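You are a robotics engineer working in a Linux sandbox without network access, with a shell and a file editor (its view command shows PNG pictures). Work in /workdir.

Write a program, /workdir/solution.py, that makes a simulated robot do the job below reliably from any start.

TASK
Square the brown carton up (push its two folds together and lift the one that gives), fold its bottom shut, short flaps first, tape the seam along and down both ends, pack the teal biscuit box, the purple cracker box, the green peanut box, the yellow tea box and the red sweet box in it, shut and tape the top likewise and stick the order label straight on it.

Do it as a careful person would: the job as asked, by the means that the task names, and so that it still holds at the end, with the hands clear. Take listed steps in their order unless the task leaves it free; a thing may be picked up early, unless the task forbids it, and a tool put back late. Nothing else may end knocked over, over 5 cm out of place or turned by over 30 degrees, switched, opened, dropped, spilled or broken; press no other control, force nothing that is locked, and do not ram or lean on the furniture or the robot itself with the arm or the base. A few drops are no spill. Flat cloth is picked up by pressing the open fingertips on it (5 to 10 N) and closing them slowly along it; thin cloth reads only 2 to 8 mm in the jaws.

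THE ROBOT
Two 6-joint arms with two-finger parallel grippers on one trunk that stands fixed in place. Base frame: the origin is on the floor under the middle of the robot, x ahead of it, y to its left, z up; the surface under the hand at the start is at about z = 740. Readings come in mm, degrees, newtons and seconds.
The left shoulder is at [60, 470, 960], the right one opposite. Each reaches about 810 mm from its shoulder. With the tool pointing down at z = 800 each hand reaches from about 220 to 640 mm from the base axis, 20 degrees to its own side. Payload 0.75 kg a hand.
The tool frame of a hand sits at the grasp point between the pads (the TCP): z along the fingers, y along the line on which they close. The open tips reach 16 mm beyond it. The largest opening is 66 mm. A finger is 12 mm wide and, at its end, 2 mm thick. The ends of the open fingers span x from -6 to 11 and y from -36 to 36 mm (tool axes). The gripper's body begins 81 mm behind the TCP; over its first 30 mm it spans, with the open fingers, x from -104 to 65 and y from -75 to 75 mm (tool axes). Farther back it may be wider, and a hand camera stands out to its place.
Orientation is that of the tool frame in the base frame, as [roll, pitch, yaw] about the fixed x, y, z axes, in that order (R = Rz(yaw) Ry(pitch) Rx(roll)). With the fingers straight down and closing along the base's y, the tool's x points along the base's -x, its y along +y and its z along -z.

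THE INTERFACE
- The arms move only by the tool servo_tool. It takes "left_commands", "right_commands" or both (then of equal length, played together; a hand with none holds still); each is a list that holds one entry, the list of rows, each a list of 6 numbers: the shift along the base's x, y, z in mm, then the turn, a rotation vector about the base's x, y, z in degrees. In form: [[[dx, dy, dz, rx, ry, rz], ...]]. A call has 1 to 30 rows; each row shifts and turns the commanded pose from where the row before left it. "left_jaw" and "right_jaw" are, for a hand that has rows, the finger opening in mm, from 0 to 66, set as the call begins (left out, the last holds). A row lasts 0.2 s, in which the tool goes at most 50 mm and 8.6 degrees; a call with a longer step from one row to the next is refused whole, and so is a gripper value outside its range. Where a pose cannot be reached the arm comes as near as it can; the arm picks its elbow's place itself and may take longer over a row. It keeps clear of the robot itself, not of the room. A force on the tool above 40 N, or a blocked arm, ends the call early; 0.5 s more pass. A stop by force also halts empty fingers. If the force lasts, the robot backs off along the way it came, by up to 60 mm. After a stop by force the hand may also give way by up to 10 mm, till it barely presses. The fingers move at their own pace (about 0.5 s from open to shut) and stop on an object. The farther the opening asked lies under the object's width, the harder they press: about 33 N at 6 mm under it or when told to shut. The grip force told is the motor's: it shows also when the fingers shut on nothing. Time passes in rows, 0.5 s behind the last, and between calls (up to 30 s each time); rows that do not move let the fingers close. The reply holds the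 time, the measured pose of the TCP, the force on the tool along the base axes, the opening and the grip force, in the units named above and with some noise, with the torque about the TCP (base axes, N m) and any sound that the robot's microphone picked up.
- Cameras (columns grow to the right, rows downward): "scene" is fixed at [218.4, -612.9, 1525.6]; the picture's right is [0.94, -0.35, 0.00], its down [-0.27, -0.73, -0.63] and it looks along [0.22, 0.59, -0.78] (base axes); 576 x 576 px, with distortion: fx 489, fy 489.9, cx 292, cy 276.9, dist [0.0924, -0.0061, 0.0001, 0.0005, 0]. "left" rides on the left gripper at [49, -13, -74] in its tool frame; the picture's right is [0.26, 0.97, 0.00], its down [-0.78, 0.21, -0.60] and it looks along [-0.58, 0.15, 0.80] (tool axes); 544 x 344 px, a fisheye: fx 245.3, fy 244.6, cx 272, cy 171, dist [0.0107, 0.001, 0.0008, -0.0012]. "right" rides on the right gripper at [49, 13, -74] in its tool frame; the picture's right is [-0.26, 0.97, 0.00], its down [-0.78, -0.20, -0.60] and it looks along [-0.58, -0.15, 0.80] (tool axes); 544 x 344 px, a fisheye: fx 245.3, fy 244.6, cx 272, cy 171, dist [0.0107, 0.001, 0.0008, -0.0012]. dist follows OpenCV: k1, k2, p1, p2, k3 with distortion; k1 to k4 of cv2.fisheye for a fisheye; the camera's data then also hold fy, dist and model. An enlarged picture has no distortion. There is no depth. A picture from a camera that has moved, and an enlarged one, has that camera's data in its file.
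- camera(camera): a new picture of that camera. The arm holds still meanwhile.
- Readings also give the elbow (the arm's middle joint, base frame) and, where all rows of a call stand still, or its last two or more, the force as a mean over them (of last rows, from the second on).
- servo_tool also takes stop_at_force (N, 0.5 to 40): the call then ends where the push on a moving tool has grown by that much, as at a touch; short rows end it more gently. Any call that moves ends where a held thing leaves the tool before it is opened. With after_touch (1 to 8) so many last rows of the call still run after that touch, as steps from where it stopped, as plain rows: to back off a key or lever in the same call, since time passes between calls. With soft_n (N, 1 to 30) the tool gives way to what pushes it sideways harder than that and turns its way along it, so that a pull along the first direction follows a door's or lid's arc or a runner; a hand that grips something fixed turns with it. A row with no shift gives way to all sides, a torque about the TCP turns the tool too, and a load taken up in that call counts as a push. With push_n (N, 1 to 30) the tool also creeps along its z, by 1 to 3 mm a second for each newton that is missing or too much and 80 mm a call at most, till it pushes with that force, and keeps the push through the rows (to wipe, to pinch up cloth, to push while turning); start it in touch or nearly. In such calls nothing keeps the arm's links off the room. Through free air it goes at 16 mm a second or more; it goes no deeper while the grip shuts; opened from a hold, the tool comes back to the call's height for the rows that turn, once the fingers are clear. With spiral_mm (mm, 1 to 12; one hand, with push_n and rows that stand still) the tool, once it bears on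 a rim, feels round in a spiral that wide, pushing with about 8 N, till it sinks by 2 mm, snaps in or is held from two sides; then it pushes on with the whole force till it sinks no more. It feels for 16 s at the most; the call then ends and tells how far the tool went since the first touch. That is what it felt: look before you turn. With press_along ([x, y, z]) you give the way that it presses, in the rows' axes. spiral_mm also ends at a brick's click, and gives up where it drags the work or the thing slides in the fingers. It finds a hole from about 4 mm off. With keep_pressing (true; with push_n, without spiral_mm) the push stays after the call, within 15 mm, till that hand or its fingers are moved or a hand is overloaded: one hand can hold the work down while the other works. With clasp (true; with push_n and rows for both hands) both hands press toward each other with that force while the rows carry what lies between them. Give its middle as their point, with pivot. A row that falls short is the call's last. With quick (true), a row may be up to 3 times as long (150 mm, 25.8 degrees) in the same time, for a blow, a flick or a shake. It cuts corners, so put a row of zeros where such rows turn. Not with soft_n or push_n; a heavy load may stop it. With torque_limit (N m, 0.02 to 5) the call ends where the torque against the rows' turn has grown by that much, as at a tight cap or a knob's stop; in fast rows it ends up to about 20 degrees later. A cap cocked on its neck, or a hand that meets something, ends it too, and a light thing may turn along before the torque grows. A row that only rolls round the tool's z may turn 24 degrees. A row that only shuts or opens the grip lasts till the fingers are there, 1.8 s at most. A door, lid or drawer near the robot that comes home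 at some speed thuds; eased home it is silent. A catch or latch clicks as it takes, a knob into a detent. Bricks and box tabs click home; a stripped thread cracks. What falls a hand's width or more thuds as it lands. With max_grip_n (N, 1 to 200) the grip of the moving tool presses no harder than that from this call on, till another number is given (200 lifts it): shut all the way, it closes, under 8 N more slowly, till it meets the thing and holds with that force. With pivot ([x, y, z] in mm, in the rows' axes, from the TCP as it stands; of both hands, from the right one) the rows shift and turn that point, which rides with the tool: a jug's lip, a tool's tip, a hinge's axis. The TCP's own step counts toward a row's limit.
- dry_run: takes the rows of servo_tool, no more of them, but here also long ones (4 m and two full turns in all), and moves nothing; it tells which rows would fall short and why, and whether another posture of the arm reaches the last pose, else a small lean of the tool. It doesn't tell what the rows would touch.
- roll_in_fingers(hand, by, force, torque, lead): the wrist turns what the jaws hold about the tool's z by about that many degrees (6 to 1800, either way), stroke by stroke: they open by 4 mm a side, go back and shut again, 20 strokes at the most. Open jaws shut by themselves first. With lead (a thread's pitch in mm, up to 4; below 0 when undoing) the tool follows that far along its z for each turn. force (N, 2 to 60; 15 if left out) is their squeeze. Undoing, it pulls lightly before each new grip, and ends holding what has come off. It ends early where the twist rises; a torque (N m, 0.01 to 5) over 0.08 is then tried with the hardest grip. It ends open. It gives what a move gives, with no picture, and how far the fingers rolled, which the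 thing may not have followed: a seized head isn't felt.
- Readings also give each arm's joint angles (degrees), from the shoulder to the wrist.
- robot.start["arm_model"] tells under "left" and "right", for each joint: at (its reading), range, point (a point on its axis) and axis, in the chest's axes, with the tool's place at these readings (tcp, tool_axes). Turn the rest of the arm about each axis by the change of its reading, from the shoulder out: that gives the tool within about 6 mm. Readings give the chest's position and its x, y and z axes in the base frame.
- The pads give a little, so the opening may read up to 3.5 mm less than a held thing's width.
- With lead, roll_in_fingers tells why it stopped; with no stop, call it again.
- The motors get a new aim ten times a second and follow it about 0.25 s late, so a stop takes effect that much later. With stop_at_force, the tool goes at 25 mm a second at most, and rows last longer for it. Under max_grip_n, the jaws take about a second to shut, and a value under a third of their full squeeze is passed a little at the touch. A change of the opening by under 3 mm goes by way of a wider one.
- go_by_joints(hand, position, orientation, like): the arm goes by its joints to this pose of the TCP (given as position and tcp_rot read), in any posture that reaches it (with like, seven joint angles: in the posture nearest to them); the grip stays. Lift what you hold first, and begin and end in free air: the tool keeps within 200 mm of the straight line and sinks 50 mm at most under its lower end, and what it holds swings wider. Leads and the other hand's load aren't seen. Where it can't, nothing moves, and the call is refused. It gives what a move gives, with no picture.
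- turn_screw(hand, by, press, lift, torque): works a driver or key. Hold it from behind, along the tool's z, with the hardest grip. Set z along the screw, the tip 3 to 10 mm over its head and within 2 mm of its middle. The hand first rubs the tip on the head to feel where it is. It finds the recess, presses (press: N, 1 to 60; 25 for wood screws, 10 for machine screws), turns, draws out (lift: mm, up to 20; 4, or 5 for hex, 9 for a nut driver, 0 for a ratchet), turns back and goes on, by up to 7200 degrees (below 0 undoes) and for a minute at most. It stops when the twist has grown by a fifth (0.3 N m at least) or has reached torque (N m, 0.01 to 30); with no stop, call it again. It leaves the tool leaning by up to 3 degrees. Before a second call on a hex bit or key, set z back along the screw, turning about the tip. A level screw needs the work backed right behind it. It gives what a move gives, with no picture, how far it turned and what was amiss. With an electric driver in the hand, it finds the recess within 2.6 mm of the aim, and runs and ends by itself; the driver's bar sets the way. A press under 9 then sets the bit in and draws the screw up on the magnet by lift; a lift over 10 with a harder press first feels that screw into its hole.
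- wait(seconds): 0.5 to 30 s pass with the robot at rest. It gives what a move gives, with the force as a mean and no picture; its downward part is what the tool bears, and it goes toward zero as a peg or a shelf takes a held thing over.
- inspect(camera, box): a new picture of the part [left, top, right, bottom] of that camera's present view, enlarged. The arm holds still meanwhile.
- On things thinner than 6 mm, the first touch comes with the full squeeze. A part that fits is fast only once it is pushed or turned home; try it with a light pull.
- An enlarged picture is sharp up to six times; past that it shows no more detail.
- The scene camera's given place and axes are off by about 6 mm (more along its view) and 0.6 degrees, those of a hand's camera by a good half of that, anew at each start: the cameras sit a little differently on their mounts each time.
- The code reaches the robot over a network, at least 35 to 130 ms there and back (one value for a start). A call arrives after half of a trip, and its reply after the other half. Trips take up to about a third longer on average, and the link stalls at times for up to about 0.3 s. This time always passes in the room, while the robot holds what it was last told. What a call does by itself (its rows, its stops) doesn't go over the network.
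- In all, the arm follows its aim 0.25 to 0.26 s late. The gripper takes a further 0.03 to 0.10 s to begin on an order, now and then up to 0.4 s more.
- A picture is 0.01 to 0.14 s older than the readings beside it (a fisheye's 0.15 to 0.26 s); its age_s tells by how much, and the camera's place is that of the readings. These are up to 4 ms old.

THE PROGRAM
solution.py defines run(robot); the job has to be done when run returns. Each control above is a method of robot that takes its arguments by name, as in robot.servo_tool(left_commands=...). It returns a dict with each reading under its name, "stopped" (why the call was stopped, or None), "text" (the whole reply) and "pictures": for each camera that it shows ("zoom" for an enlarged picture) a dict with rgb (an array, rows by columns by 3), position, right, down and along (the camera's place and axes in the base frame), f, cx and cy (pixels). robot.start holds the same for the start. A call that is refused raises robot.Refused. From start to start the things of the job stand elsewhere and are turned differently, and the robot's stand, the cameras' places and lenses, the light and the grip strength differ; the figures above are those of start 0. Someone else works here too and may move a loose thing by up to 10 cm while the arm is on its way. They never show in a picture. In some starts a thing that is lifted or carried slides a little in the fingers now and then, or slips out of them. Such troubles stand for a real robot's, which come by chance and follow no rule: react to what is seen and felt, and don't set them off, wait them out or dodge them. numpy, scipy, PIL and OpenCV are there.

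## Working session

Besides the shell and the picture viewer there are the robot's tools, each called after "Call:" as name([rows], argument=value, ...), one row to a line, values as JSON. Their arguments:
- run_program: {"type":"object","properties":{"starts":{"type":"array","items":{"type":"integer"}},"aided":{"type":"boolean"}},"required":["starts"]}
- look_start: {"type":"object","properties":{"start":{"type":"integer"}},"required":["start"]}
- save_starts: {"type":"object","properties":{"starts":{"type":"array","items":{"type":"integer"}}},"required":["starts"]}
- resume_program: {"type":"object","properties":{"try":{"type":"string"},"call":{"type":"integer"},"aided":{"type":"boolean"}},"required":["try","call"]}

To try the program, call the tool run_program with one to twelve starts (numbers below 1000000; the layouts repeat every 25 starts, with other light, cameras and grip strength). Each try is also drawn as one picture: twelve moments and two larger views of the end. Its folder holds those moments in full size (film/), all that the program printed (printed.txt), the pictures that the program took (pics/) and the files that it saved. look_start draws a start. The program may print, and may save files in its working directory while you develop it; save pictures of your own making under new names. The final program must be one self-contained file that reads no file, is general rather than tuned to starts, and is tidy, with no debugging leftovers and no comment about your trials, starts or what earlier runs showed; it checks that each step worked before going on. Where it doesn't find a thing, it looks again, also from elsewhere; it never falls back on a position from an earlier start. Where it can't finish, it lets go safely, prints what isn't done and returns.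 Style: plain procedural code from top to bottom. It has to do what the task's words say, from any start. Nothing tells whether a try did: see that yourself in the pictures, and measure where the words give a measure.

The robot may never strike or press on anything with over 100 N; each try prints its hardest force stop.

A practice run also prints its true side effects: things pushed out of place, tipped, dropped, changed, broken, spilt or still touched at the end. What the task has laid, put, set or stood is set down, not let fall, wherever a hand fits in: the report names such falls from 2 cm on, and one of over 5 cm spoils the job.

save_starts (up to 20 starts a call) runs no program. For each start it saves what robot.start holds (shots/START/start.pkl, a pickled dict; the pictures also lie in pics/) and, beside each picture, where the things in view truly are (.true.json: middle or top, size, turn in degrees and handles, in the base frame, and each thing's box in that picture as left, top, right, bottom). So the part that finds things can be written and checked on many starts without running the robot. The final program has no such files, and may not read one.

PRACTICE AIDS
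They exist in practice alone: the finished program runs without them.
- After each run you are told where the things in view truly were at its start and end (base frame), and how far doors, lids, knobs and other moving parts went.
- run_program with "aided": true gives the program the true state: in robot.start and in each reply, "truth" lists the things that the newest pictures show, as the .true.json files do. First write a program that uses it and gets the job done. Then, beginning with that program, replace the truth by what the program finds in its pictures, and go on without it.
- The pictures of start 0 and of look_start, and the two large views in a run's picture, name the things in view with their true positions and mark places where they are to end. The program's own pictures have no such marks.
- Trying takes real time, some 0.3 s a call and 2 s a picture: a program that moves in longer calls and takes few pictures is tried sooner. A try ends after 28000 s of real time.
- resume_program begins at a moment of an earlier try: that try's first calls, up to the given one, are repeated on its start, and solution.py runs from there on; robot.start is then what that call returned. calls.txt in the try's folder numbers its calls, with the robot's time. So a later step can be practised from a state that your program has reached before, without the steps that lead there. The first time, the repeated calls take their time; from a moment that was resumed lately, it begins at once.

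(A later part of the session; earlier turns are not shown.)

```bash
cd /workdir; cat src/15_room.py
```

```text
# ---------------------------------------------------------------- keeping clear of things

def block(T, size):
    return SimpleNamespace(pose=T, half=vec(*size) / 2)


def between(low, high):
    return block(pose((vec(*low) + high) / 2), vec(*high) - low)


def placed(T, blocks):
    return [block(T @ b.pose, 2 * b.half) for b in blocks]


def surface(blocks, step=17):
    """Points all over the blocks."""
    points = [np.zeros((0, 3))]
    for b in blocks:
        grid = np.array(list(itertools.product(*(np.linspace(-1, 1, math.ceil(2 * h / step) + 1) for h in b.half))))
        points.append(apply(b.pose, grid[(np.abs(grid) == 1).any(1)] * b.half))
    return np.vstack(points)


def furniture():
    poster = pose((810, 0, 850), frame((-0.87, 0, 0.49), (0, 1, 0)))
    return {"table": [between((255, -1500, TABLE - 100), (1000, 1500, TABLE))],
            "bench": [between((-300, -900, 0), (172, 900, 832))],
            "poster": placed(poster, [between((-130, -1500, -100), (260, 1500, 0))])}


def hand_blocks(arm):
    """The gripper's body with both cameras and the wrist, in the tool frame."""
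    return [between((-23, -75, -99), (19, 75, -75)), between((-40, -22, -135), (28, 22, -95)),
            block(pose((-90, 0, -116), ry(24)), (48, 50, 26)), between((-70, -12, -135), (-40, 12, -112)),
            block(pose((40, 13 * MIRROR[arm], -83)), (46, 22, 20)), between((-34, -34, -222), (34, 34, -135))]


@functools.cache
def hand_points(arm, jaw):
    fingers = [(x, side * (jaw / 2 + y), 16 - back) for back in range(0, 90, 8) for side in (-1, 1)
               for x in (-3 - min(0.38 * back, 26), 8 + min(0.27 * back, 18))
               for y in (0.07 * back, 2 + min(0.42 * back, 22))]
    return np.vstack([fingers, surface(hand_blocks(arm))])


def arm_blocks(arm, q, jaw, load=EMPTY):
    """The whole arm, in the base frame."""
    T, joints, axes = chain(arm, q)
    links = [block(pose((a + b) / 2, frame(b - a, axes[1])), (width, width, norm(b - a) + 40))
             for a, b, width in ((joints[1], joints[2], 90), (joints[2], joints[3], 60))]
    fingers = [between((-6 - x, -jaw / 2 - y, z - 30), (10 + x, jaw / 2 + y, z))
               for x, y, z in ((6, 10, 16), (16, 20, -14), (20, 24, -44))]
    return links + placed(T, hand_blocks(arm) + fingers + load.blocks)


def stacked(blocks):
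    poses = np.array([b.pose for b in blocks])
    return poses[:, :3, :3], np.einsum("bji,bj->bi", poses[:, :3, :3], poses[:, :3, 3]), np.array([b.half for b in blocks])


def obstacles(arm, ignore=()):
    other = ARMS[arm == "left"]
    room = {**S.room, other: arm_blocks(other, S.q[other], opening(other), S.load[other])}
    return stacked([b for name, blocks in room.items() if name not in ignore for b in blocks])


def distances(points, stack):
    """For each of the stacked blocks the distance of the nearest point; negative inside."""
    axes, centres, half = stack
    out = np.abs(points @ axes - centres[:, None]) - half[:, None]
    return (norm(np.maximum(out, 0)) + np.minimum(out.max(-1), 0)).min(1)


def free_round(name, blocks):
    """How far a thing would be from the others if it took up these blocks."""
    others = [b for thing, parts in S.room.items() if thing not in (name, "table") for b in parts]
    return distances(surface(blocks, 25), stacked(others)).min()


def clearance(arm, q, stack, jaw, load=EMPTY):
    T, joints, _ = chain(arm, q)
    points = apply(T, np.vstack([hand_points(arm, round(jaw)), load.points]))
    near = distances(points[::12], stack) < 110
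    hand = distances(points, [part[near] for part in stack]).min(initial=60)
    return min(hand, distances(np.linspace(joints[2], joints[3], 8), stack).min() - 32)


def follow(arm, q, way):
    """The joint angles along straight lines through the poses, or None where the arm cannot do that smoothly."""
    path = [q]
    for start, end in zip(way, way[1:]):
        step = difference(start, end)
        count = math.ceil(max(norm(step[:3]) / 25, norm(step[3:]) / 8, 1))
        for t in np.arange(1, count + 1) / count:
            path.append(nearest(arm, stepped(start, step * t), path[-1]))
            if path[-1] is None or np.abs(path[-1] - path[-2]).max() > 30:
                return None
    return path


def ease(path):
    """How far, in degrees, a path keeps from the joints' limits, the straight elbow and the straight wrist."""
    path = np.array(path)
    return min(margin(path), path[:, 2].min() - ELBOW_OFFSET - 12, 2 * np.abs(path[:, 4]).min() - 10)


def choose(arm, options, jaw, ignore=(), load=EMPTY, least=3):
    """The best of several options, each with a way of poses and a cost; None if the arm can follow none of them.

    The option is given its first and last joint angles and a score.
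    """
    stack, paths, best = obstacles(arm, ignore), [], None
    for option in options:
        for q in solutions(arm, option.way[0]):
            path = follow(arm, q, option.way) if ease([q]) > 4 else None
            if path and ease(path) > 4:
                paths.append((min(ease(path), 14) - 0.02 * (abs(q[3]) + abs(q[5]) / 2) - option.cost, path, option))
    for merit, path, option in sorted(paths, key=lambda entry: -entry[0]):
        if best and merit + 16 <= best.score:
            break
        room = 16
        for q in path[::-1]:
            room = min(room, clearance(arm, q, stack, jaw, load)) if room >= least else room
        if room >= least and (not best or merit + room > best.score):
            best = SimpleNamespace(**vars(option), first=path[0], last=path[-1], score=merit + room)
    return best


def option(way, cost=0.0, **more):
    return SimpleNamespace(way=way, cost=cost, **more)


def route(arm, target, jaw, samples, berth):
    """Joint angles to go through on the way to the target: the shortest clear way over a few likely postures, if there is one."""
    stack, load, start = obstacles(arm), S.load[arm], S.q[arm]
    ends = [(forward(arm, q)[:3, 3], clearance(arm, q, stack, jaw, load)) for q in (start, target)]

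    def clear(q):
        T = forward(arm, q)
        wanted = min(berth, *(room - 3 + berth / 220 * norm(T[:3, 3] - at) for at, room in ends))
        if abs(q[4]) < 16:  # go_by_joints wants more room
            wanted = berth + 12 if T[2, 3] > TABLE + 140 or not load.name else math.inf
        return seated(T, load) and clearance(arm, q, stack, jaw, load) > wanted

    nodes = [start, target]
    for q in (start, target):
        T = forward(arm, q)
        ways_out = [UP * 40, UP * 90, UP * 170, UP * 260, -T[:3, 2] * 50, UP * 80 - T[:3, 2] * 100]
        nodes += [nearest(arm, shifted(T, out), q) for out in ways_out]
    for _ in range(samples):
        share = np.clip(S.random.uniform(-0.15, 1.15), 0, 1)
        nodes.append(start + (target - start) * share + S.random.normal((0, -20, 0, 0, 0, 0), (22, 20, 22, 30, 30, 30)))
    nodes = nodes[:2] + [q for q in nodes[2:] + [PARK] if q is not None and ease([q]) > 4 and abs(q[4]) > 20 and q[2] < 152 and clear(q)]
    nodes, tools = np.array(nodes), np.array([forward(arm, q)[:3, 3] for q in nodes])
    lengths = np.maximum(norm(tools - tools[:, None]), 3.5 * np.abs(nodes - nodes[:, None]).max(-1))
    costs, proven = lengths + 40 + 200 * (np.outer(nodes[:, 4], nodes[:, 4]) < 0), set()
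    while (before := dijkstra(costs, indices=1, return_predecessors=True)[1])[0] >= 0:
        path = [0]
        while path[-1] != 1:
            path.append(before[path[-1]])
        for i, j in zip(path, path[1:]):
            steps = np.linspace(nodes[i], nodes[j], math.ceil(costs[i, j] / 18) + 1)[1:-1]
            if (i, j) not in proven and not all(map(clear, S.random.permutation(steps))):
                costs[i, j] = costs[j, i] = np.inf
                break
            proven.add((i, j))
        else:
            return [nodes[i] for i in path[1:]]
    return None


def run_way(arm, path, jaw=None, **options):
    """Like go, for a way on which nothing should stop the hand."""
    reason = go(arm, path, jaw, **options)
    if reason:
        raise Trouble(f"the {arm} arm was stopped: {reason}")


def run_regardless(arm, path, jaw=None, **options):
    """Like run_way, where it does no harm if the work slips out of the fingers on the way."""
    for _ in range(3):
        reason, path = go(arm, path, jaw, **options), path[-1] if isinstance(path, list) else path
        if not reason:
            return
        if "left the tool" not in reason:
            break
    raise Trouble(f"the {arm} arm was stopped: {reason}")


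def both(left, right, **options):
    reason = move(left, right, **options)
    if reason:
        raise Trouble(f"the arms were stopped: {reason}")


def travel(arm, target, jaw=None, speed=38):
    """Takes the arm through free air to these joint angles. Through the straight wrist it has to go by its joints."""
    routes = (route(arm, target, max(opening(arm), jaw or 0), *effort) for effort in ((70, 26), (150, 26), (250, 18), (350, 10)))
    way, postures = [S.q[arm]], next(filter(None, routes), None)
    if not postures:
        raise Trouble(f"the {arm} arm finds no clear way")
    for q in postures:
        last = way[-1]
        if last[4] * q[4] < 0:
            shares = sorted(np.clip((vec(-14, 14) - last[4]) / (q[4] - last[4]), 0, 1))
            before, after = (last + (q - last) * share for share in shares)
            run_way(arm, way[1:] + [before], jaw, speed=speed, turn=speed / 5)
            by_joints(arm, servo_pose(arm, after, np.zeros(3), 0, 0), after)
            way = [after]
        way.append(q)
    run_way(arm, way[1:], jaw, speed=speed, turn=speed / 5)


def first_hit(eye, directions, blocks):
    """How far rays from the eye go till they meet one of the blocks."""
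    reach, directions = np.full(directions.shape[:-1], 1e4, np.float32), np.float32(directions)
    for b in blocks:
        enter, leave = 0, reach
        for axis, half in zip(np.float32(b.pose[:3, :3].T), np.float32(b.half)):
            slope = 1 / (directions @ axis + 1e-9)
            middle, spread = np.float32((b.pose[:3, 3] - eye) @ axis) * slope, half * np.abs(slope)
            enter, leave = np.maximum(enter, middle - spread), np.minimum(leave, middle + spread)
        reach = np.where(enter < leave, enter, reach)
    return reach


def hidden(eye, points, blocks, short=4):
    """Which of the points one of the blocks hides from the eye."""
    return first_hit(eye, unit(points - eye), blocks) < norm(points - eye) - short


def choose_parking(eye, middle):
    """Each arm is to fold up where it hides least of the table round this y from the fixed camera."""
    work = np.array(list(itertools.product(range(270, 660, 40), middle + np.arange(-420, 341, 40), (760, 930))), float)
    postures = [PARK + (turn, 0, 0, 0, 0, 0) for turn in (0, 20, -20, 40, -40, 55, -60, 70, 85)]
    S.parking = {arm: min(postures, key=lambda q: hidden(eye, work, arm_blocks(arm, q, 66)).sum() + abs(q[0] - PARK[0]) / 10)
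                 for arm in ARMS}


def parked(arm):
    return np.abs(S.q[arm] - S.parking[arm]).max() < 1


def park(*arms):
    for arm in arms:
        if not parked(arm):
            travel(arm, S.parking[arm])


def back_off(arm):
    """The hand stops pressing, lets go of what it does not carry, and gets clear of what it touches."""
    if S.load[arm].name in (None, "carton"):
        S.load[arm] = EMPTY
        go(arm, S.q[arm], min(66, opening(arm) + 26), hold=2, max_grip_n=200)
    here, stack = where(arm), obstacles(arm)
    ways = [[here, shifted(here, UP * up - here[:3, 2] * back)] for up, back in ((55, 10), (35, 40), (0, 55), (20, 0))]
    paths = [path for way in ways if (path := follow(arm, S.q[arm], way)) and margin(path) > 0]
    rooms = [sum(min(clearance(arm, path[k], stack, opening(arm), S.load[arm]), 15) for k in (1, -1)) for path in paths]
    go(arm, paths[np.argmax(rooms)] if paths else S.q[arm], speed=12)


def approach(arm, options, jaw, what, ignore=(), least=3):
    """Takes the arm to the beginning of the best option and returns that."""
    best = choose(arm, options, jaw, ignore, S.load[arm], least)
    if not best:
        raise Trouble(f"the {arm} hand cannot get at {what}")
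    travel(arm, best.first, None if S.load[arm].name else jaw)
    return best


def load_of(name, blocks, weight, centre, contact=FINGERTIP, seat=0):
    """What a hand carries, in its tool frame. With seat (1 or -1) its weight has to turn it that way round y."""
    return SimpleNamespace(name=name, blocks=blocks, points=surface(blocks, 22), weight=weight, centre=centre, contact=contact, seat=seat)


def take_up(arm, load, held):
    """The hand carries a thing from the table, with the tool in this pose in the thing's frame."""
    S.load[arm], S.held = load, held
    S.room.pop(load.name, None)
    S.mislaid.discard(load.name)


def seated(T, load):
    return load.seat * np.cross(T[:3, :3] @ load.centre, -UP * load.weight) @ T[:3, 1] > -90
```

```bash
cd /workdir; cat src/35_find.py src/90_run.py; cat exp/full.py
```

```text
# ---------------------------------------------------------------- finding the things

NEARBY, ANYWHERE, TABLE_MIDDLE = (112, 112), (240, 600), vec(500, -130)
RIVAL_HANDICAP, NEAR_FAVOUR, TAPE_CONTRAST = 5, 1.5, 0.16


def grid(xs, ys, z=0.0):
    return np.array(list(itertools.product(xs, ys, [z])), float)


def box_model(name, size):
    body = [block(np.eye(4), size)]
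    skin = np.vstack([surface([block(np.eye(4), size - 8 * (np.arange(3) != k))], 11) for k in range(3)])
    skin = skin[(np.abs(skin) > size / 2 - 1).any(1) & (skin[:, 2] > 1 - size[2] / 2)]
    return model_of(body, outline(body, 5), (name, (0.75, -0.25), skin), ("card", (-0.4, 0.05), skin))


def label_model(on_feeder=True):
    paper = [block(np.eye(4), (*LABEL, 0.2))]
    white = ("white", (0.4, -0.3), grid(np.linspace(-52, 52, 9), np.linspace(-34, 34, 6), 0.1))
    dark = ("dark", (0.5, -0.5), np.vstack([grid(np.linspace(-15, 75, 9), (-47, 47)), grid((66, 76), np.linspace(-36, 36, 6))]))
    return model_of(paper, outline(paper, 6), *[white, dark][:1 + on_feeder])


def gun_model():
    top, handle = ROLL + UP * 23, GUN[4]
    edges = np.vstack([ring(top, 54, 48), ring(top, 38, 48), outline([handle], 8)])
    red = np.vstack([ring(top, 31, 16)[:, 0], ring(top, 20, 8)[:, 0], grid(np.linspace(-145, -42, 12), (-22, -13), 15)])
    return model_of([handle, *(block(b.pose, (100, 41, 48)) for b in GUN[:4])], edges, ("red", (1, -0.5), red))


def carton_model(carton):
    """The outlines of its sheets of card, without a lying carton's creases and a shut carton's seam, which hardly show."""
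    blocks = carton_blocks(changed(carton, pose=np.eye(4)))
    edges = np.vstack([rectangle(b.pose @ pose((b.half[0], 0, 0), ry(90)), b.half[[2, 1]], 9) for b in blocks])
    u, v, _ = np.abs(edges[:, 0].T)
    if carton.legs is None:
        faint = np.isclose(u, HEIGHT / 2 - 4)
    else:
        faint = (v < 6) & (u < HALF_LONG - 6) & is_shut(carton)
    return model_of(blocks, edges[~faint], ("card", (0.03, -0.3), surface(blocks, 45)))


def best_of(fits):
    return max(fits, key=lambda found: found.score)


def spot_box(name, sights, guess, span):
    """The box lies flat or on its long side, or it stands on its end; most likely as it did before."""
    fits = []
    for size in BOXES[name][[[0, 1, 2], [0, 2, 1], [2, 1, 0]]]:
        found = fit(sights, box_model(name, size), on_table(*guess[:2, 3], turn_of(guess), size[2] / 2), (*span, 90))
        fits.append(changed(found, size=size, score=found.score * (1 if (size == S.sizes[name]).all() else 0.77)))
    best = best_of(fits)
    if seen := best.score > 12 and best.parts[1][0] > 0.3:
        S.sizes[name] = best.size
        note_place(name, best.pose)
    return seen


def flaps_stand_out(sights, carton):
    """Whether the edges that rise above the carton's top show well. The edges of tape look much like those of gaping flaps."""
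    model = carton_model(carton)
    edges = model.parts[0][2]
    raised = model_of(model.blocks, edges[edges[:, 0, 2] > carton.legs + HEIGHT + 12])
    return appraise(sights, raised, carton.pose)[0][0] > 0.37


def likeliest_carton(sights, guess, span, rivals):
    """The carton is where and as it was noted, unless another place or one of the rival states fits clearly better."""
    def fitted(carton, span=None, handicap=RIVAL_HANDICAP):
        model = carton_model(carton)
        found = fit(sights, model, fit(sights, model, carton.pose, (*span, 30)).pose if span else carton.pose, (10, 10, 2), 5)
        return changed(found, carton=changed(carton, pose=found.pose), score=found.score - handicap)

    near, far = (fitted(changed(S.carton, pose=guess), within, 0) for within in (None, span))
    stays = NEAR_FAVOUR * near.score > far.score and norm((near.pose - far.pose)[:3, 3]) > 25
    best = noted = near if stays else best_of([near, far])
    for other in rivals:
        if other.legs is None or other.legs != best.carton.legs or other.flaps == S.carton.flaps:
            best = best_of([best, fitted(changed(other, pose=shifted(other.pose, (guess - S.carton.pose)[:3, 3])), span)])
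        elif (found := fitted(changed(other, pose=best.pose))).score > best.score:
            best = found if not is_shut(S.carton) or flaps_stand_out(sights, found.carton) else best
    for change in (8, 4, 2) if best is not noted and best.carton.legs is None else ():
        best = best_of([best] + [fitted(changed(best.carton, angle=a)) for a in best.carton.angle + vec(-change, change) if a >= 7])
    return best


def spot(name, views, span=NEARBY, doubt=False):
    """Notes where the views show the thing, if they do so within this span of its last place. Tells whether they do.

    In doubt, the carton may also be in one of the rival states.
    """
    sights, guess = sights_of(views, name), S.place[name]
    if span == ANYWHERE:
        guess = pose((*TABLE_MIDDLE, guess[2, 3]), guess[:3, :3])
    if name in BOXES:
        return spot_box(name, sights, guess, span)
    if name == "carton":
        found = likeliest_carton(sights, guess, span, S.rivals * doubt)
        if seen := found.score > 10 and found.parts[0][0] > 0.26 and found.parts[1][0] > 0.7:
            note_carton(found.carton)
            S.rivals = [] if doubt else S.rivals
        return seen
    found = fit(sights, gun_model() if name == "gun" else label_model(), guess, (*span, 40))
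    if seen := found.score > 12 and found.parts[0][0] > 0.42 and found.parts[1][0] > 0.3:
        note_place(name, found.pose)
    return seen


def middle_of(name):
    return np.mean([b.pose[:3, 3] for b in carton_blocks(S.carton)], 0) if name == "carton" else S.place[name][:3, 3]


def views_near(name):
    """New pictures of the thing. A camera right at the carton's wall sees too little of it."""
    views = views_of(middle_of(name), {"carton": 560, "gun": 480}.get(name, 330))
    return [view for view in views if name != "carton" or distances(view.pose[None, :3, 3], stacked(carton_blocks(S.carton))).min() > 70]


def top_of(name):
    middle = middle_of(name)
    return vec(*middle[:2], surface(S.room.get(name, []))[:, 2].max(initial=middle[2]))


def find(name):
    """Finds the thing near its last place or else, with a hand's camera, anywhere on the table.

    If the carton is not as expected, the idle arms get out of the way and it is looked at from above as well.
    """
    expected, rivals = S.carton, S.rivals
    places = [top_of(name)] + [vec(480, S.middle + y, TABLE) for y in (0, 220, -220)]
    seen = spot(name, views_near(name), NEARBY, True)
    if name == "carton" and not (seen and alike(S.carton, expected)):
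        S.rivals = rivals
        fall_back_on(expected)
        park(*idle_arms())
        seen = spot(name, views_near(name) + peer(top_of(name), UP), NEARBY, True)
    if not (seen or any(spot(name, peer(at, UP) + [look("scene")], ANYWHERE, True) for at in places)):
        raise Trouble(f"{title(name)} was not found")
    S.mislaid.discard(name)


def fall_back_on(expected):
    """Till a better look, the carton is as expected, but the arms also keep clear of where it seemed to be."""
    blocks = S.room["carton"]
    note_carton(expected)
    S.room["carton"] += blocks
    S.mislaid.add("carton")


def alike(carton, other):
    same_state = vars(changed(carton, pose=None)) == vars(changed(other, pose=None))
    return same_state and norm(difference(carton.pose, other.pose) / (28, 28, 4, 1, 1, 9)) < 1


def title(name):
    return f"the {name} box" if name in BOXES else f"the {name}"


def look_again(name, limit=14):
    """Someone may have moved the thing while the hand was on its way. Returns the small correction that its pose needs."""
    expected, carton, views = S.place[name], S.carton, views_near(name)
    if not spot(name, views) and any(in_sight(sight, surface(S.room[name])).mean() > 0.4 for sight in sights_of(views, name)):
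        S.mislaid.add(name)
    elif norm(difference(expected, S.place[name]) / (limit, limit, 4, 1, 1, limit / 2)) < 1:
        return S.place[name] @ inverse(expected)
    elif name == "carton":
        fall_back_on(carton)
    raise Trouble(f"{title(name)} is not where it was")


def close_in(arm, name, options, jaw, what=None, least=3):
    """Like approach, with the options corrected by a new look at the thing from there."""
    first = approach(arm, options, jaw, what or title(name), [name], least)
    correction = look_again(name, 36)
    options = [changed(o, way=list(correction @ o.way), cost=o.cost + 6 * (o.way is not first.way)) for o in options]
    return approach(arm, options, jaw, what or title(name), [name], least - 4)


def surface_heights(points):
    """The true heights of those of the calibration's points that lie on the table or on top of a thing; 0 for the others."""
    heights = np.where((points[:, 0] < 680) & (points[:, 1] > S.place["gun"][1, 3] - 50), TABLE, 0)
    for b in [S.room[name][0] for name in (*BOXES, "label")] + [S.room["label"][1], *S.room["carton"]]:
        inside = (np.abs(apply(inverse(b.pose), points)[:, :2]) < b.half[:2]).all(1)
        heights[inside] = np.maximum(heights[inside], b.pose[2, 3] + b.half[2])
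    return heights * (np.abs(points[:, 2] - heights) < 9)


def find_everything():
    """Calibrates the arms and the cameras on pictures of the table, and finds the things in these pictures."""
    S.place = {name: on_table(*TABLE_MIDDLE, 0, height - TABLE) for name, height in (("label", LABEL_HEIGHT), ("gun", GUN_HEIGHT))}
    S.place.update({name: on_table(*TABLE_MIDDLE, 0) for name in BOXES})
    eye = vec(*S.robot.start["pictures"]["scene"]["position"])
    choose_parking(eye, TABLE_MIDDLE[1])
    both(*S.parking.values())
    S.scene = look("scene")
    balance_colours([S.scene], TABLE_MIDDLE[1])
    S.middle = S.place["label"][1, 3] + 145 if spot("label", [S.scene], ANYWHERE) else TABLE_MIDDLE[1]
    choose_parking(eye, S.middle)
    views = survey(S.middle)
    bundle = calibrate(views)
    balance_colours(views, S.middle)
    missing = [name for name in S.place if not spot(name, views, ANYWHERE)]
    S.carton = lying(on_table(420, S.middle, 0), 2)
    S.place["carton"] = S.carton.pose
    if not spot("carton", [S.scene]):
        missing.append("carton")
    if not missing:
        adjust(views, bundle, surface_heights(bundle.points))
    for name in S.place:
        if name in missing or not spot(name, views, (28, 28)):
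            find(name)
    note_neighbours()
    S.leftmost = max(S.place[name][1, 3] for name in BOXES) + 10


def colour_area(view, kind, T, half):
    """How many square millimetres of a level rectangle show this colour."""
    points = apply(T, grid(*(np.arange(-h, h, 4) for h in half)))
    pixels = project(view, points)
    return 16 * (sample(picture_map(view, kind, 1), pixels) * sample(view.free, pixels, cv2.INTER_NEAREST)).sum()


def tape_shows(view, face, start, end):
    """How strongly a band of the tape's width stands out on a face (x along the seam, z outwards); None if it is not in sight."""
    across = np.arange(-60, 61, 3)
    points = apply(face, grid(np.linspace(start, end, 6), across))
    if unit((view.pose - face)[:3, 3]) @ face[:3, 2] < 0.2 or in_sight(sights_of([view], "carton")[0], points).mean() < 0.9:
        return None
    logs = np.median(np.log(sample(view.rgb, project(view, points)) + 20.0).reshape(6, -1, 3), 0)
    logs = 2.5 * logs - 1.5 * logs.mean(1, keepdims=True)

    def step_at(v):
        return logs[(across > v + 3) & (across < v + 16)].mean(0) - logs[(across < v - 3) & (across > v - 16)].mean(0)

    return max(np.sqrt(max(0, -step_at(v - 24) @ step_at(v + 24))) for v in range(-15, 16, 3))


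# ---------------------------------------------------------------- the job

def recover(arms=ARMS):
    """After a mishap the hands get clear, put back what they carry and park; then what has gone astray is looked for."""
    for arm in arms:
        name = S.load[arm].name
        if name in (*BOXES, "gun") and opening(arm) < 12:
            below = where(arm) @ inverse(S.held)
            S.load[arm] = EMPTY
            note_place(name, on_table(*below[:2, 3], turn_of(below), S.place[name][2, 3] - TABLE))
            S.mislaid.add(name)
        if not parked(arm):
            back_off(arm)
    for arm in arms:
        name = S.load[arm].name
        if name == "gun":
            put_gun_back()
        elif name in BOXES:
            put_box(arm, name, [from_above(S.place[name] @ S.held)])
    park(*arms)
    for arm in arms:
        by_joints(arm, S.command[arm], S.q[arm])
    for name in sorted(S.mislaid):
        if name in BOXES and distances(middle_of(name)[None], stacked(S.room["carton"])).min() < 60 and S.carton.legs == 0:
            if lies_in_carton(name, peer(middle_of("carton"), UP)):
                S.packed.append(name)
                S.mislaid.remove(name)
                del S.room[name]
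                continue
        find(name)


def attempt(step, tries, arms=ARMS):
    for k in range(1, tries + 1):
        try:
            if k > 1:
                recover(arms)
            return step()
        except Trouble as trouble:
            if k == tries:
                raise
            print(f"Trying again: {trouble}.")


def erect():
    for _ in range(8):
        park(*ARMS)
        find("carton")
        if S.carton.legs:
            return
        if S.carton.angle > 72:
            stand_up(standing_place(S.carton))
        elif S.carton.angle > 15 or (better := squaring_place(S.carton)) is S.carton:
            square_up()
        elif better:
            drag_tube(better.pose)
        else:
            clear_left_fold()
    raise Trouble("the carton does not stand yet")


def fold_flaps():
    """Folds the short flaps, then the long ones, which the left hand goes on holding."""
    find("carton")
    if min(S.carton.flaps[:2]) < 80:
        make_room_for(closing_tasks, CLOSING_TURNS)
    for side in (RIGHT_END, LEFT_END) * 2:
        if S.carton.flaps[side] < 80:
            fold_short_flap(side)
            find("carton")
    if min(S.carton.flaps[:2]) == 0:
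        raise Trouble("a short flap stands open")
    make_room_for(taping_tasks, CLOSING_TURNS)
    if not is_shut(S.carton):
        fold_long_flap(NEAR)
        find("carton")
        if S.carton.flaps[NEAR] == 0:
            note_carton(with_flaps(S.carton, {RIGHT_END: 70, LEFT_END: 70}))
            raise Trouble("the short flaps are in the way of the long ones")
        fold_long_flap(FAR)
    hold_flaps()
    find("carton")
    if not is_shut(S.carton):
        raise Trouble("a long flap stands open")
    S.rivals = [with_flaps(S.carton, {NEAR: SPRUNG_BACK, FAR: SPRUNG_BACK})]


def seal():
    """Shuts the flaps and tapes them. Tells where tape is missing afterwards."""
    attempt(fold_flaps, 6)
    attempt(fetch_gun, 4, ["right"])
    tape_seam()
    put_gun_back()
    park(*ARMS)
    find("carton")
    if not is_shut(S.carton):
        raise Trouble("the tape does not hold the flaps")
    return bare_places()


def close_and_tape():
    if attempt(seal, 4):
        S.doubts += [f"no tape was seen on the {place}" for place in attempt(seal, 2)]


def turn_upright():
    find("carton")
    if S.carton.legs:
        try:
            place = packing_place(S.carton)
        except Trouble:
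            shove_for(turning_tasks, (90, 110))
            place = packing_place(S.carton)
        turn_over(place)
    if S.carton.legs:
        raise Trouble("the carton is still bottom up")


def pack():
    while len(S.packed) < len(BOXES):
        pack_box()
    park(*ARMS)


def fetch_label():
    find("carton")
    make_room_for(labelling_tasks, SQUARE_TURNS + (110, 120))
    peel_label()


def stick_label():
    if S.load["right"].name:
        lay_label()
    smooth_label()
    park(*ARMS)


def label():
    attempt(fetch_label, 4)
    attempt(stick_label, 3)
    find("carton")
    if not label_is_straight():
        S.doubts.append("the label was not seen straight on the carton")


def run(robot):
    steps = [("finding the things", lambda: attempt(find_everything, 2)), ("squaring the carton up", lambda: attempt(erect, 12)),
             ("shutting and taping its bottom", close_and_tape), ("turning it over", lambda: attempt(turn_upright, 3)),
             ("packing the boxes", lambda: attempt(pack, 14)), ("shutting and taping its top", close_and_tape), ("labelling it", label)]
    take_over(robot)
    try:
        while steps:
            steps[0][1]()
            del steps[0]
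    except Trouble as trouble:
        print(f"Stopped: {trouble}. Not done: {', '.join(what for what, _ in steps)}.")
        S.mislaid.clear()
        with contextlib.suppress(Trouble):
            recover()
    for doubt in S.doubts:
        print(f"Not confirmed: {doubt}.")
import traceback, time, os
IS_MOCK = os.getcwd() == '/tmp'
OUT = open(f'/tmp/mm{sys.argv[1]}' if IS_MOCK else 'marks.txt', 'w')
CAP = 1500
_print = print
def print(*a, **k):
    _print(*a, **k, file=OUT, flush=True)
    if str(a[0]).startswith(('Trying', 'Stopped', 'Not conf')): _print(f'[{len(LOG)} t{S.reading["time_s"]:.0f} {STAGE[0]}]', *a)
class Cap(Exception): pass
_call2 = call
def call(name, **kw):
    r = _call2(name, **kw)
    if r.get('time_s', 0) > CAP and not CAPPED: CAPPED.append(1); raise Cap()
    return r
CAPPED = []
def tagged(tag):
    if not MOCK[0]: LOG[-1][3]['tag'] = tag
def state(c): return f"{c.pose[:2, 3].round()} h{turn_of(c.pose):.0f} " + (f'angle {c.angle:.0f}' if c.legs is None else f'legs {c.legs} {[round(a) for a in c.flaps]}')
if IS_MOCK:
    def find_everything():
        layout_room(int(sys.argv[1])); S.scene = look('scene'); choose_parking(S.scene.pose[:3, 3], S.middle); both(*S.parking.values())
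    def spot(name, views, span=NEARBY, doubt=False):
        if name == 'carton': S.rivals = []
        return span != (14, 14)
    def sights_of(*a): return []
    def views_of(point, size): S.robot.t += 1.2; return []
    def measure_gun(): S.robot.t += 1.2
    def bare_places(): return []
    def lies_in_carton(name, views): return True
    def label_is_straight(): return True
    def touch_down(t): return dict.fromkeys(t, 0)
    FD = [400]
    def finger_distance():
        FD[0] -= 3
        return FD[0]
else:
    _spot, _fit, _measure_gun, _tape_shows, _colour_area, _calibrate = spot, fit, measure_gun, tape_shows, colour_area, calibrate
    FITS = []
    def fit(*a, **k):
        r = _fit(*a, **k); FITS.append(r); return r
    def calibrate(views):
        b = _calibrate(views); print('inliers', np.bincount(b.view[b.errors < 1.2])); return b
    def spot(name, views, span=NEARBY, doubt=False):
        FITS.clear(); t0 = time.process_time(); before = S.place[name]; r = _spot(name, views, span, doubt); tagged(name); b = max(FITS, key=lambda f: (f.pose is S.place[name], f.score))
        o = f"  <{len(LOG)}> {name} {''.join(v.camera[0] for v in views[:4])} {'ok' if r else 'NO'} {[round(f.score) for f in FITS]} {' '.join(f'{p[0]:.2f}/{p[1]:.1f}' for p in b.parts)} "
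        o += state(S.carton) if name == 'carton' else f"{S.place[name][:2, 3].round()} h{turn_of(S.place[name]):.0f}" + ((' END' if on_end(name) else ' SIDE') if name in BOXES and S.sizes[name][2] != BOXES[name][2] else '')
        d = difference(before, S.place[name]); o += f' moved {d[0]:.0f},{d[1]:.0f},{d[5]:.0f}'
        try:
            c = true_carton() if name == 'carton' else None; T = c.pose if c else true_place(name); d = difference(T, S.place[name])
            o += f' err {d[0]:.0f},{d[1]:.0f},{wrap(d[5], 180):.1f}' + (' TRUE' + state(c).split(']', 1)[1] if c else '')
        except Exception: pass
        print(o, f'{time.process_time() - t0:.1f}s'); return r
    def measure_gun():
        try: _measure_gun()
        finally: tagged('held gun'); b = FITS[-1]; print(f'  <{len(LOG)}> held gun', round(b.score), b.parts, S.held[:3, 3], 'beta', round(heading((-S.held[2, 2], S.held[0, 2]))))
    def tape_shows(view, face, start, end):
        r = _tape_shows(view, face, start, end); print('     tape', view.camera, face[:3, 3].round(), r and round(r, 2)); return r
    def colour_area(view, kind, T, half):
        r = _colour_area(view, kind, T, half); print('     area', view.camera, kind, round(r)); return r
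    _lis = label_is_straight
    def label_is_straight():
        r = _lis(); b = FITS[-1]; print('label', r, b.score, b.parts, apply(inverse(S.carton.pose), b.pose[:3, 3]), round(turn_of(b.pose) - turn_of(S.carton.pose), 1)); return r
def logged(name):
    f = globals()[name]
    def g(*a, **k):
        print(f'== {name} {[x for x in a if isinstance(x, (str, int))]} call {len(LOG)} t {S.reading["time_s"]:.0f} cpu {time.process_time():.0f}')
        STAGE[0] = name
        r = f(*a, **k)
        if name == 'pull_nearer' and r: print('   -> pulled to', S.place[a[0]][:2, 3], round(turn_of(S.place[a[0]])))
        if name.endswith('place'): print('   ->', r[:2, 3], round(turn_of(r)))
        return r
    globals()[name] = g
STAGE = ['']
for name in ('square_up clear_left_fold drag_tube stand_up best_place fold_short_flap fold_long_flap hold_flaps fetch_gun tape_seam put_gun_back turn_over slide_carton '
             'pack_box pick_box put_box pull_nearer peel_label lay_label smooth_label recover peer').split(): logged(name)
def guarded(f, *a):
    try: f(*a); _print('end', S.reading['time_s'], 'cpu', round(time.process_time()), 'in', STAGE[0])
    except Exception as e:
        traceback.print_exc(file=OUT); _print('FAILED in', STAGE[0], 'call', len(LOG), 't', S.reading['time_s'], repr(e))
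    if not MOCK[0]: close_up(middle_of('carton'), 480)
_run = run
def run(robot):
    if not MOCK[0]: note(robot.start)
    guarded(_run, robot)
```

```bash
cd /workdir; cat src/80_pack.py src/88_places.py
```

```text
# ---------------------------------------------------------------- packing

GRIP_DEPTH, GRIP_INSET, PACK_TILT = 10, 15, 26
UNDERSIDE = vec(12.3, 0, 0)


def box_grasp(name, turn, along, tilt, roll=0, depth=GRIP_DEPTH):
    """The tool pose in a box's frame."""
    return pose(R=rz(turn)) @ tip(vec(along, 0, S.sizes[name][2] / 2 - depth), aim(0, tilt, roll))


def from_above(T, cost=0.0, **more):
    return option([shifted(T, UP * 55 - T[:3, 2] * 15), T], cost, **more)


def packing_grasps(name, T):
    grasps = [(box_grasp(name, turn, S.sizes[name][0] / 2 - GRIP_INSET, tilt), tilt) for turn in (0, 180) for tilt in (14, 20, 26)]
    return [from_above(T @ grasp, (tilt - 14) / 3, grasp=grasp) for grasp, tilt in grasps]


def jaw_for(name):
    return min(66, S.sizes[name][1] + 20)


def holds_box(arm, name):
    return -5 < opening(arm) - S.sizes[name][1] < 3


def pick_box(arm, name, options):
    """Grips the box in the best of these ways and lifts it."""
    park(ARMS[arm == "left"])
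    best = close_in(arm, name, options, jaw_for(name))
    above, T = best.way
    S.mislaid.add(name)
    run_way(arm, shifted(T, UP * 20))
    settle(arm)
    run_way(arm, T, speed=10)
    if (where(arm) - T)[2, 3] < 5:
        settle(arm)
        run_way(arm, goal(arm), 0, hold=3)
    mark("gripped")
    if not holds_box(arm, name):
        raise Trouble(f"the fingers missed the {name} box")
    to_tool = inverse(best.grasp)
    take_up(arm, load_of(name, [block(to_tool, S.sizes[name])], 1, to_tool[:3, 3]), best.grasp)
    run_way(arm, above, speed=18)
    mark("lifted")
    if not holds_box(arm, name):
        raise Trouble(f"the {name} box slipped in the fingers")


def put_box(arm, name, places):
    best = approach(arm, places, opening(arm), f"a place for the {name} box", least=-2)
    T = best.way[1]
    run_way(arm, shifted(T, UP * 12))
    settle(arm)
    run_regardless(arm, shifted(T, -UP), speed=8, hold=1)
    S.load[arm] = EMPTY
    note_place(name, T @ inverse(S.held))
    run_way(arm, goal(arm), jaw_for(name), hold=2)
    run_way(arm, best.way[0], speed=20)


def packer_for(name, T, packers, least):
    """The arm that can grip a box lying so in the way that packing needs, if there is one."""
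    ranked = [(best.score, arm) for arm in packers if (best := choose(arm, packing_grasps(name, T), jaw_for(name), [name, *ARMS], least=5))]
    return max(ranked)[1] if ranked and max(ranked)[0] > least else None


def handy_places(name, carrier, packers):
    """Places on the table from which the box can be packed, the likeliest first."""
    places = []
    for arm, x, y, swing in itertools.product(packers, range(345, 630, 35), range(-330, 340, 35), (0, -25, 25)):
        reach = [norm((x, y) - SHOULDER[a][:2]) for a in (arm, carrier)]
        T = on_table(x, y, heading((x, y) - SHOULDER[arm][:2]) + swing, S.sizes[name][2] / 2)
        if max(reach) < 690 and y < S.leftmost and (room := free_round(name, [block(T, S.sizes[name])])) > 20:
            places.append((sum(max(0, r - 540) for r in reach) + abs(swing) - 2 * min(room, 50), T))
    return (T for _, T in sorted(places, key=lambda place: place[0]) if packer_for(name, T, packers, 16))


def any_grasps(name, T):
    grasps = [(box_grasp(name, turn, along * S.sizes[name][0], tilt, roll, 14), tilt / 15 + abs(along) * 4)
              for turn in (0, 180) for along in (0, -0.3) for tilt in (0, 18, 34, 48) for roll in (0, 180)]
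    return [from_above(T @ grasp, cost, grasp=grasp) for grasp, cost in grasps]


def on_end(name):
    return S.sizes[name][2] > S.sizes[name][0]


def carry_nearer(name, packers):
    """Lays the box in a handy place, if a hand can grip it where it is."""
    ranked = [(best.score, arm, best) for arm in ARMS for grasp in any_grasps(name, S.place[name])
              if (best := choose(arm, [grasp], jaw_for(name), [name, *ARMS], least=5))]
    places = {arm: list(itertools.islice(handy_places(name, arm, packers), 80)) for arm in {entry[1] for entry in ranked}}
    sink, tips = ((S.sizes[name][2] - S.sizes[name][0]) / 2, (-90, 90)) if on_end(name) else (0, (0,))
    layings = [pose(-UP * sink, rz(turn) @ ry(over)) for turn in (0, 180) for over in tips]
    for _, arm, grasp in sorted(ranked, key=lambda entry: -entry[0]):
        ends = [from_above(T @ laying @ grasp.grasp, k / 5) for k, T in enumerate(places[arm]) for laying in layings]
        end = choose(arm, ends, jaw_for(name), [name, *ARMS], least=8)
        if end:
            pick_box(arm, name, [option(grasp.way, grasp=grasp.grasp)])
            put_box(arm, name, [option(end.way)])
            if on_end(name):
                S.sizes[name] = BOXES[name]
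                note_place(name, on_table(*S.place[name][:2, 3], heading(S.place[name][:3, 2]), BOXES[name][2] / 2))
            return True
    return False


def can_grip(name):
    return any(choose(arm, any_grasps(name, S.place[name]), jaw_for(name), [name, *ARMS], least=5) for arm in ARMS)


@functools.cache
def within_reach(name, x, y, turn):
    """Whether a hand could grip the box there if nothing else were on the table."""
    grasps, things = any_grasps(name, on_table(x, y, turn, S.sizes[name][2] / 2)), [*BOXES, "carton", *ARMS]
    return any(choose(arm, grasps, jaw_for(name), things, least=5) for arm in ARMS)


def pulling_options(arm, name):
    """The fingers' undersides bear on a far edge of the box's top and pull it to where it can be gripped, or at least nearer."""
    T, size = S.place[name], S.sizes[name]
    outwards, options = heading(T[:3, 3] - SHOULDER[arm]), []
    for side, slant, distance in itertools.product(range(4), (0, -18, 18, -35, 35), (45, 80, 120)):
        edge = T @ pose(R=rz(90 * side)) @ pose((size[side % 2] / 2, 0, size[2] / 2))
        pull = rz(turn_of(edge) + slant)[:, 0] * -distance
        before, after = (norm((T[:3, 3] + step - SHOULDER[arm])[:2]) for step in (0, pull))
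        if abs(wrap(turn_of(edge) - outwards)) > 75 or before > 780 or after < 400:
            continue
        room = free_round(name, [block(shifted(T, pull * t), size) for t in (0.25, 0.5, 0.75, 1)])
        if room < 6 or not ((handy := within_reach(name, *np.round((T[:3, 3] + pull)[:2]), round(turn_of(T)))) or after < before - 35):
            continue
        cost = max(after - 540, 0) / 4 - min(room, 25) / 2 + distance / 20 + abs(slant) / 8 - 30 * handy
        for along, swing, tilt in itertools.product((0, -0.28, 0.28), (0, -20, 20), (38, 46, 54, 62, 69)):
            press = tip(apply(edge, (0, along * size[1 - side % 2], 0)), aim(outwards + swing, tilt), UNDERSIDE)
            askew, end = abs(wrap(turn_of(edge) - outwards - swing)), shifted(press, pull)
            if askew < 60:
                way = [shifted(press, UP * 40), press, end, shifted(end, UP * 50)]
                options.append(option(way, cost + askew / 10 + abs(along) * 12 + max(0, tilt - 50) / 2, arm=arm))
    return options


def best_pull(name):
    pulls = [best for arm in ARMS if (best := choose(arm, pulling_options(arm, name), 4, [name, *ARMS]))]
    return best_of(pulls) if pulls else None


def pull_nearer(name):
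    """Pulls the box nearer, if a hand can do that."""
    if not (best := best_pull(name)):
        return False
    arm = best.arm
    park(ARMS[arm == "left"])
    _, press, end, away = close_in(arm, name, [option(best.way)], 4).way
    pull = (end - press)[:3, 3]
    S.mislaid.add(name)
    run_way(arm, shifted(press, UP * 14))
    settle(arm)
    run_way(arm, [press, pressing(press, -UP * 5)], speed=6, hold=1)
    mark("pressed")
    run_way(arm, pressing(end, unit(pull) * 2 - UP * 5), speed=10, hold=1)
    mark("dragged")
    run_way(arm, [end, away], speed=15)
    note_place(name, shifted(S.place[name], pull))
    find(name)
    return True


def next_box():
    """The next box to pack and the arm for it, after moving boxes or the carton where that is needed."""
    names = [name for name in BOXES if name not in S.packed]
    for _ in range(10):
        packers = packers_of(S.carton)
        for group in (names[:-1], names[-1:]) if packers else ():
            for name in group:
                if not on_end(name) and (arm := packer_for(name, S.place[name], packers, 10)):
                    return name, arm
            awkward = [name for name in group if on_end(name) or not packer_for(name, S.place[name], ARMS, 10)]
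            if (any(carry_nearer(name, packers) for name in group) or any(carry_nearer(name, ARMS) for name in awkward)
                    or any(map(pull_nearer, awkward))):
                break
        else:
            shove_for(reaching_tasks, (90, 115, 136))
    raise Trouble("the hands cannot get at the remaining boxes")


def in_carton(carton, u, z):
    """The hand leans across the carton, so that its two cameras pass the long flaps."""
    return carton.pose @ tip(vec(u, -44, z), ry(-u / 5) @ aim(-90, PACK_TILT))


def packers_of(carton):
    way = [in_carton(carton, *place) for place in ((0, 262), (-37, 102), (-37, 57), (37, 57), (37, 102))]
    return [arm for arm in ARMS if choose(arm, [option(way)], 50, ["carton", *ARMS], least=0)]


def slot(widths):
    """For the last of the boxes with these widths: where along the carton it is lowered, how far it pushes and where it stays.

    The hand fits only into the middle, so each box is lowered there and pushes the one before it aside. The fifth goes on top.
    """
    first, second, third = (widths + [0, 0])[:3]
    right, left = max(-37, first + second / 2 - 108.5), min(37, 108.5 - second - third / 2)
    gaps = [(right - second / 2 + face) / 2 for face in (34 - second / 2, left - 1 - third / 2)]
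    return ((-30,) * 3, (29, right, 34), (gaps[0], left, left - 1), (gaps[1],) * 3, (0,) * 3)[len(widths) - 1]


def lies_in_carton(name, views):
    inside = S.carton.pose @ pose(UP * 55)
    return any(colour_area(view, name, inside, (HALF_LONG - 8, HALF_WIDE - 8)) > 500 for view in views)


def pack_box():
    name, arm = next_box()
    pick_box(arm, name, packing_grasps(name, S.place[name]))
    lowered, pushed, stays = slot([S.sizes[box][1] for box in S.packed + [name]])
    floor = 8 + (max(S.sizes[box][2] for box in S.packed[2:]) if len(S.packed) == 4 else 0)
    height = max(57, floor + 2 - apply(in_carton(standing(np.eye(4), 0), 0, 0), S.load[arm].points)[:, 2].min())
    way = [in_carton(S.carton, u, z) for u, z in ((0, 262), (lowered, height + 45), (lowered, height))]
    _, inside, down = close_in(arm, "carton", [option(way)], opening(arm), least=-2).way
    settle(arm, within=4)
    run_way(arm, inside, speed=20)
    settle(arm)
    mark("in")
    run_regardless(arm, down, speed=8)
    mark("down")
    if pushed != lowered:
        run_regardless(arm, in_carton(S.carton, pushed, height), speed=8, hold=1)
        mark("pushed")
        run_regardless(arm, in_carton(S.carton, stays, height), speed=12)
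    run_way(arm, goal(arm), S.sizes[name][1] + 11, hold=2)
    S.load[arm] = EMPTY
    S.packed.append(name)
    mark("released")
    run_way(arm, [in_carton(S.carton, stays, height + 45), in_carton(S.carton, 0, 235)], speed=25)
    views = views_near("carton")
    if not (lies_in_carton(name, views) or lies_in_carton(name, peer(middle_of("carton"), UP))):
        S.doubts.append(f"the {name} box was not seen in the carton")
    spot("carton", views)


# ---------------------------------------------------------------- where the carton should stand

CLOSING_TURNS, SQUARE_TURNS = (130, 136, 142, 148), (80, 90, 100)


def task(arm, options, jaw, ignore=("carton",), load=EMPTY, least=0):
    best = choose(arm, options, jaw, [*ignore, *ARMS], load, least)
    return best.score if best else -math.inf


def task_scores(carton, tasks):
    """The scores that the tasks would have if the carton stood so, one after the other."""
    scores, blocks = tasks(carton), carton_blocks(carton)
    while True:
        noted, S.room["carton"] = S.room["carton"], blocks
        score, S.room["carton"] = next(scores, None), noted
        if score is None:
            return
        yield score


def rating(carton, tasks):
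    """The score of the hardest of the tasks."""
    worst = math.inf
    for score in task_scores(carton, tasks):
        if (worst := min(worst, score)) == -math.inf:
            break
    return worst


def taping_tasks(carton):
    yield task("right", taping_options(carton), 22, ("carton", "gun"), SEATED_GUN)
    yield task("left", steadying_options(carton), 0)
    yield task("left", holding_options(carton), 62)
    yield task("right", gun_options(S.place["gun"]), 50, ("gun", "table"))


def closing_tasks(carton):
    """Folding the flaps turns the carton a little and draws it towards the robot."""
    yield from taping_tasks(carton)
    for side in (NEAR, FAR):
        yield task("right", long_flap_options(carton, side), 36)
    for side in (LEFT_END, RIGHT_END):
        yield task("right", short_flap_options(carton, side), 66)
    for turn in (-4, 4):
        yield max(min(taping_tasks(standing(carton.pose @ pose((0, 15, 0), rz(turn)), carton.legs))), 5)


def ready_for(packers):
    return [name for name in BOXES if name in S.room and packer_for(name, S.place[name], packers, 10)]


def packing_tasks(carton):
    """Better the more boxes can be packed from where they lie, and if the carton can be closed on the spot."""
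    packers = packers_of(carton)
    yield 10 * len(ready_for(packers)) + 10 * len(packers) + 0.6 * max(0, rating(carton, closing_tasks)) if packers else -math.inf


def labelling_tasks(carton):
    yield task("left", dabbing_options(carton), 44)
    yield max(min(task("right", laying_options(carton, peeling.roll), 0), task("right", [peeling], 24, ("label",)))
              for peeling in peeling_options(S.place["label"]))


def ranked_places(start, turns, shape, tasks):
    """Places for a carton with these legs and flaps, the best for the tasks first. A place is rated only as far as needed."""
    queue = []
    for k, (x, y, turn) in enumerate(itertools.product((375, 395, 415, 435), range(-270, 131, 20), turns)):
        carton = standing(on_table(x, y, turn), *shape)
        room = free_round("carton", carton_blocks(carton))
        if room > 15 and y < S.leftmost - 60:
            penalty = norm((carton.pose - start)[:3, 3]) / 70 + abs(x - 410) / 12 - min(room, 45) / 4
            heapq.heappush(queue, (-math.inf, k, penalty, carton.pose, task_scores(carton, tasks)))
    while queue:
        cost, k, penalty, place, scores = heapq.heappop(queue)
        if (score := next(scores, None)) is None:
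            yield place
        elif score > -math.inf:
            heapq.heappush(queue, (max(cost, penalty - score), k, penalty, place, scores))


def best_place(start, turns, shape, tasks, can_bring, preferred=None):
    """The best place among those that the carton can be brought to, if possible a preferred one."""
    ranked = filter(can_bring, ranked_places(start, turns, shape, tasks))
    best = next(ranked, None)
    if best is None:
        raise Trouble("there is no good place for the carton")
    return next(filter(preferred, itertools.islice(itertools.chain([best], ranked), 25)), best) if preferred else best


def can_clasp(poses, drivers, pivots, low=60, wide=HALF_WIDE):
    """Whether the hands can take the carton through these poses, in which it reaches this low and this wide."""
    swept = [b for C in poses[1:] for b in placed(C, [between((-HALF_LONG, -wide, -low), (HALF_LONG, wide, 0))])]
    return free_round("carton", swept) > 0 and task("left", drivers, 60) > 0 and task("right", pivots, 0, least=3) > -8


def standing_place(tube):
    return best_place(tube.pose, CLOSING_TURNS, (LEGS,), closing_tasks, lambda place: task("right", standing_options(tube, place), 50) > 0)


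def can_turn_over(carton, place):
    poses, drivers, pivots = turning_options(carton, place)
    return can_clasp(poses[:-2], drivers, pivots, 125, 105)


def can_slide(carton, place):
    return norm(difference(carton.pose, place)) > 15 and can_clasp(*sliding_options(carton, place))


def boxes_beyond_reach(place):
    """The boxes that the hands do not get at, one after the other, if the open carton stands there."""
    noted, S.room = S.room, {**S.room, "carton": carton_blocks(standing(place, 0))}
    while name := next((name for name in BOXES if name in S.room and (can_grip(name) or best_pull(name))), None):
        del S.room[name]
    left_over, S.room = BOXES.keys() & S.room.keys(), noted
    return left_over


def reaching_tasks(carton):
    yield 20 if (packers := packers_of(carton)) else -math.inf
    beyond = boxes_beyond_reach(carton.pose)
    yield 16 + 4 * bool(ready_for(packers)) - 4 * len(beyond) if len(beyond) + len(S.packed) < len(BOXES) else -math.inf


def turning_tasks(carton):
    yield 20 if can_turn_over(carton, carton.pose) else -math.inf


def packing_place(carton):
    return best_place(carton.pose, CLOSING_TURNS + SQUARE_TURNS, (0,), packing_tasks, functools.partial(can_turn_over, carton),
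                      lambda place: not boxes_beyond_reach(place))


def shove_for(tasks, turns):
    carton = S.carton
    slide_carton(best_place(carton.pose, turns, (carton.legs, carton.flaps), tasks, functools.partial(can_slide, carton)))


def make_room_for(tasks, turns):
    """Shoves the carton to a better place, unless the tasks can be done where it stands."""
    if rating(S.carton, tasks) < 4:
        shove_for(tasks, turns)
```

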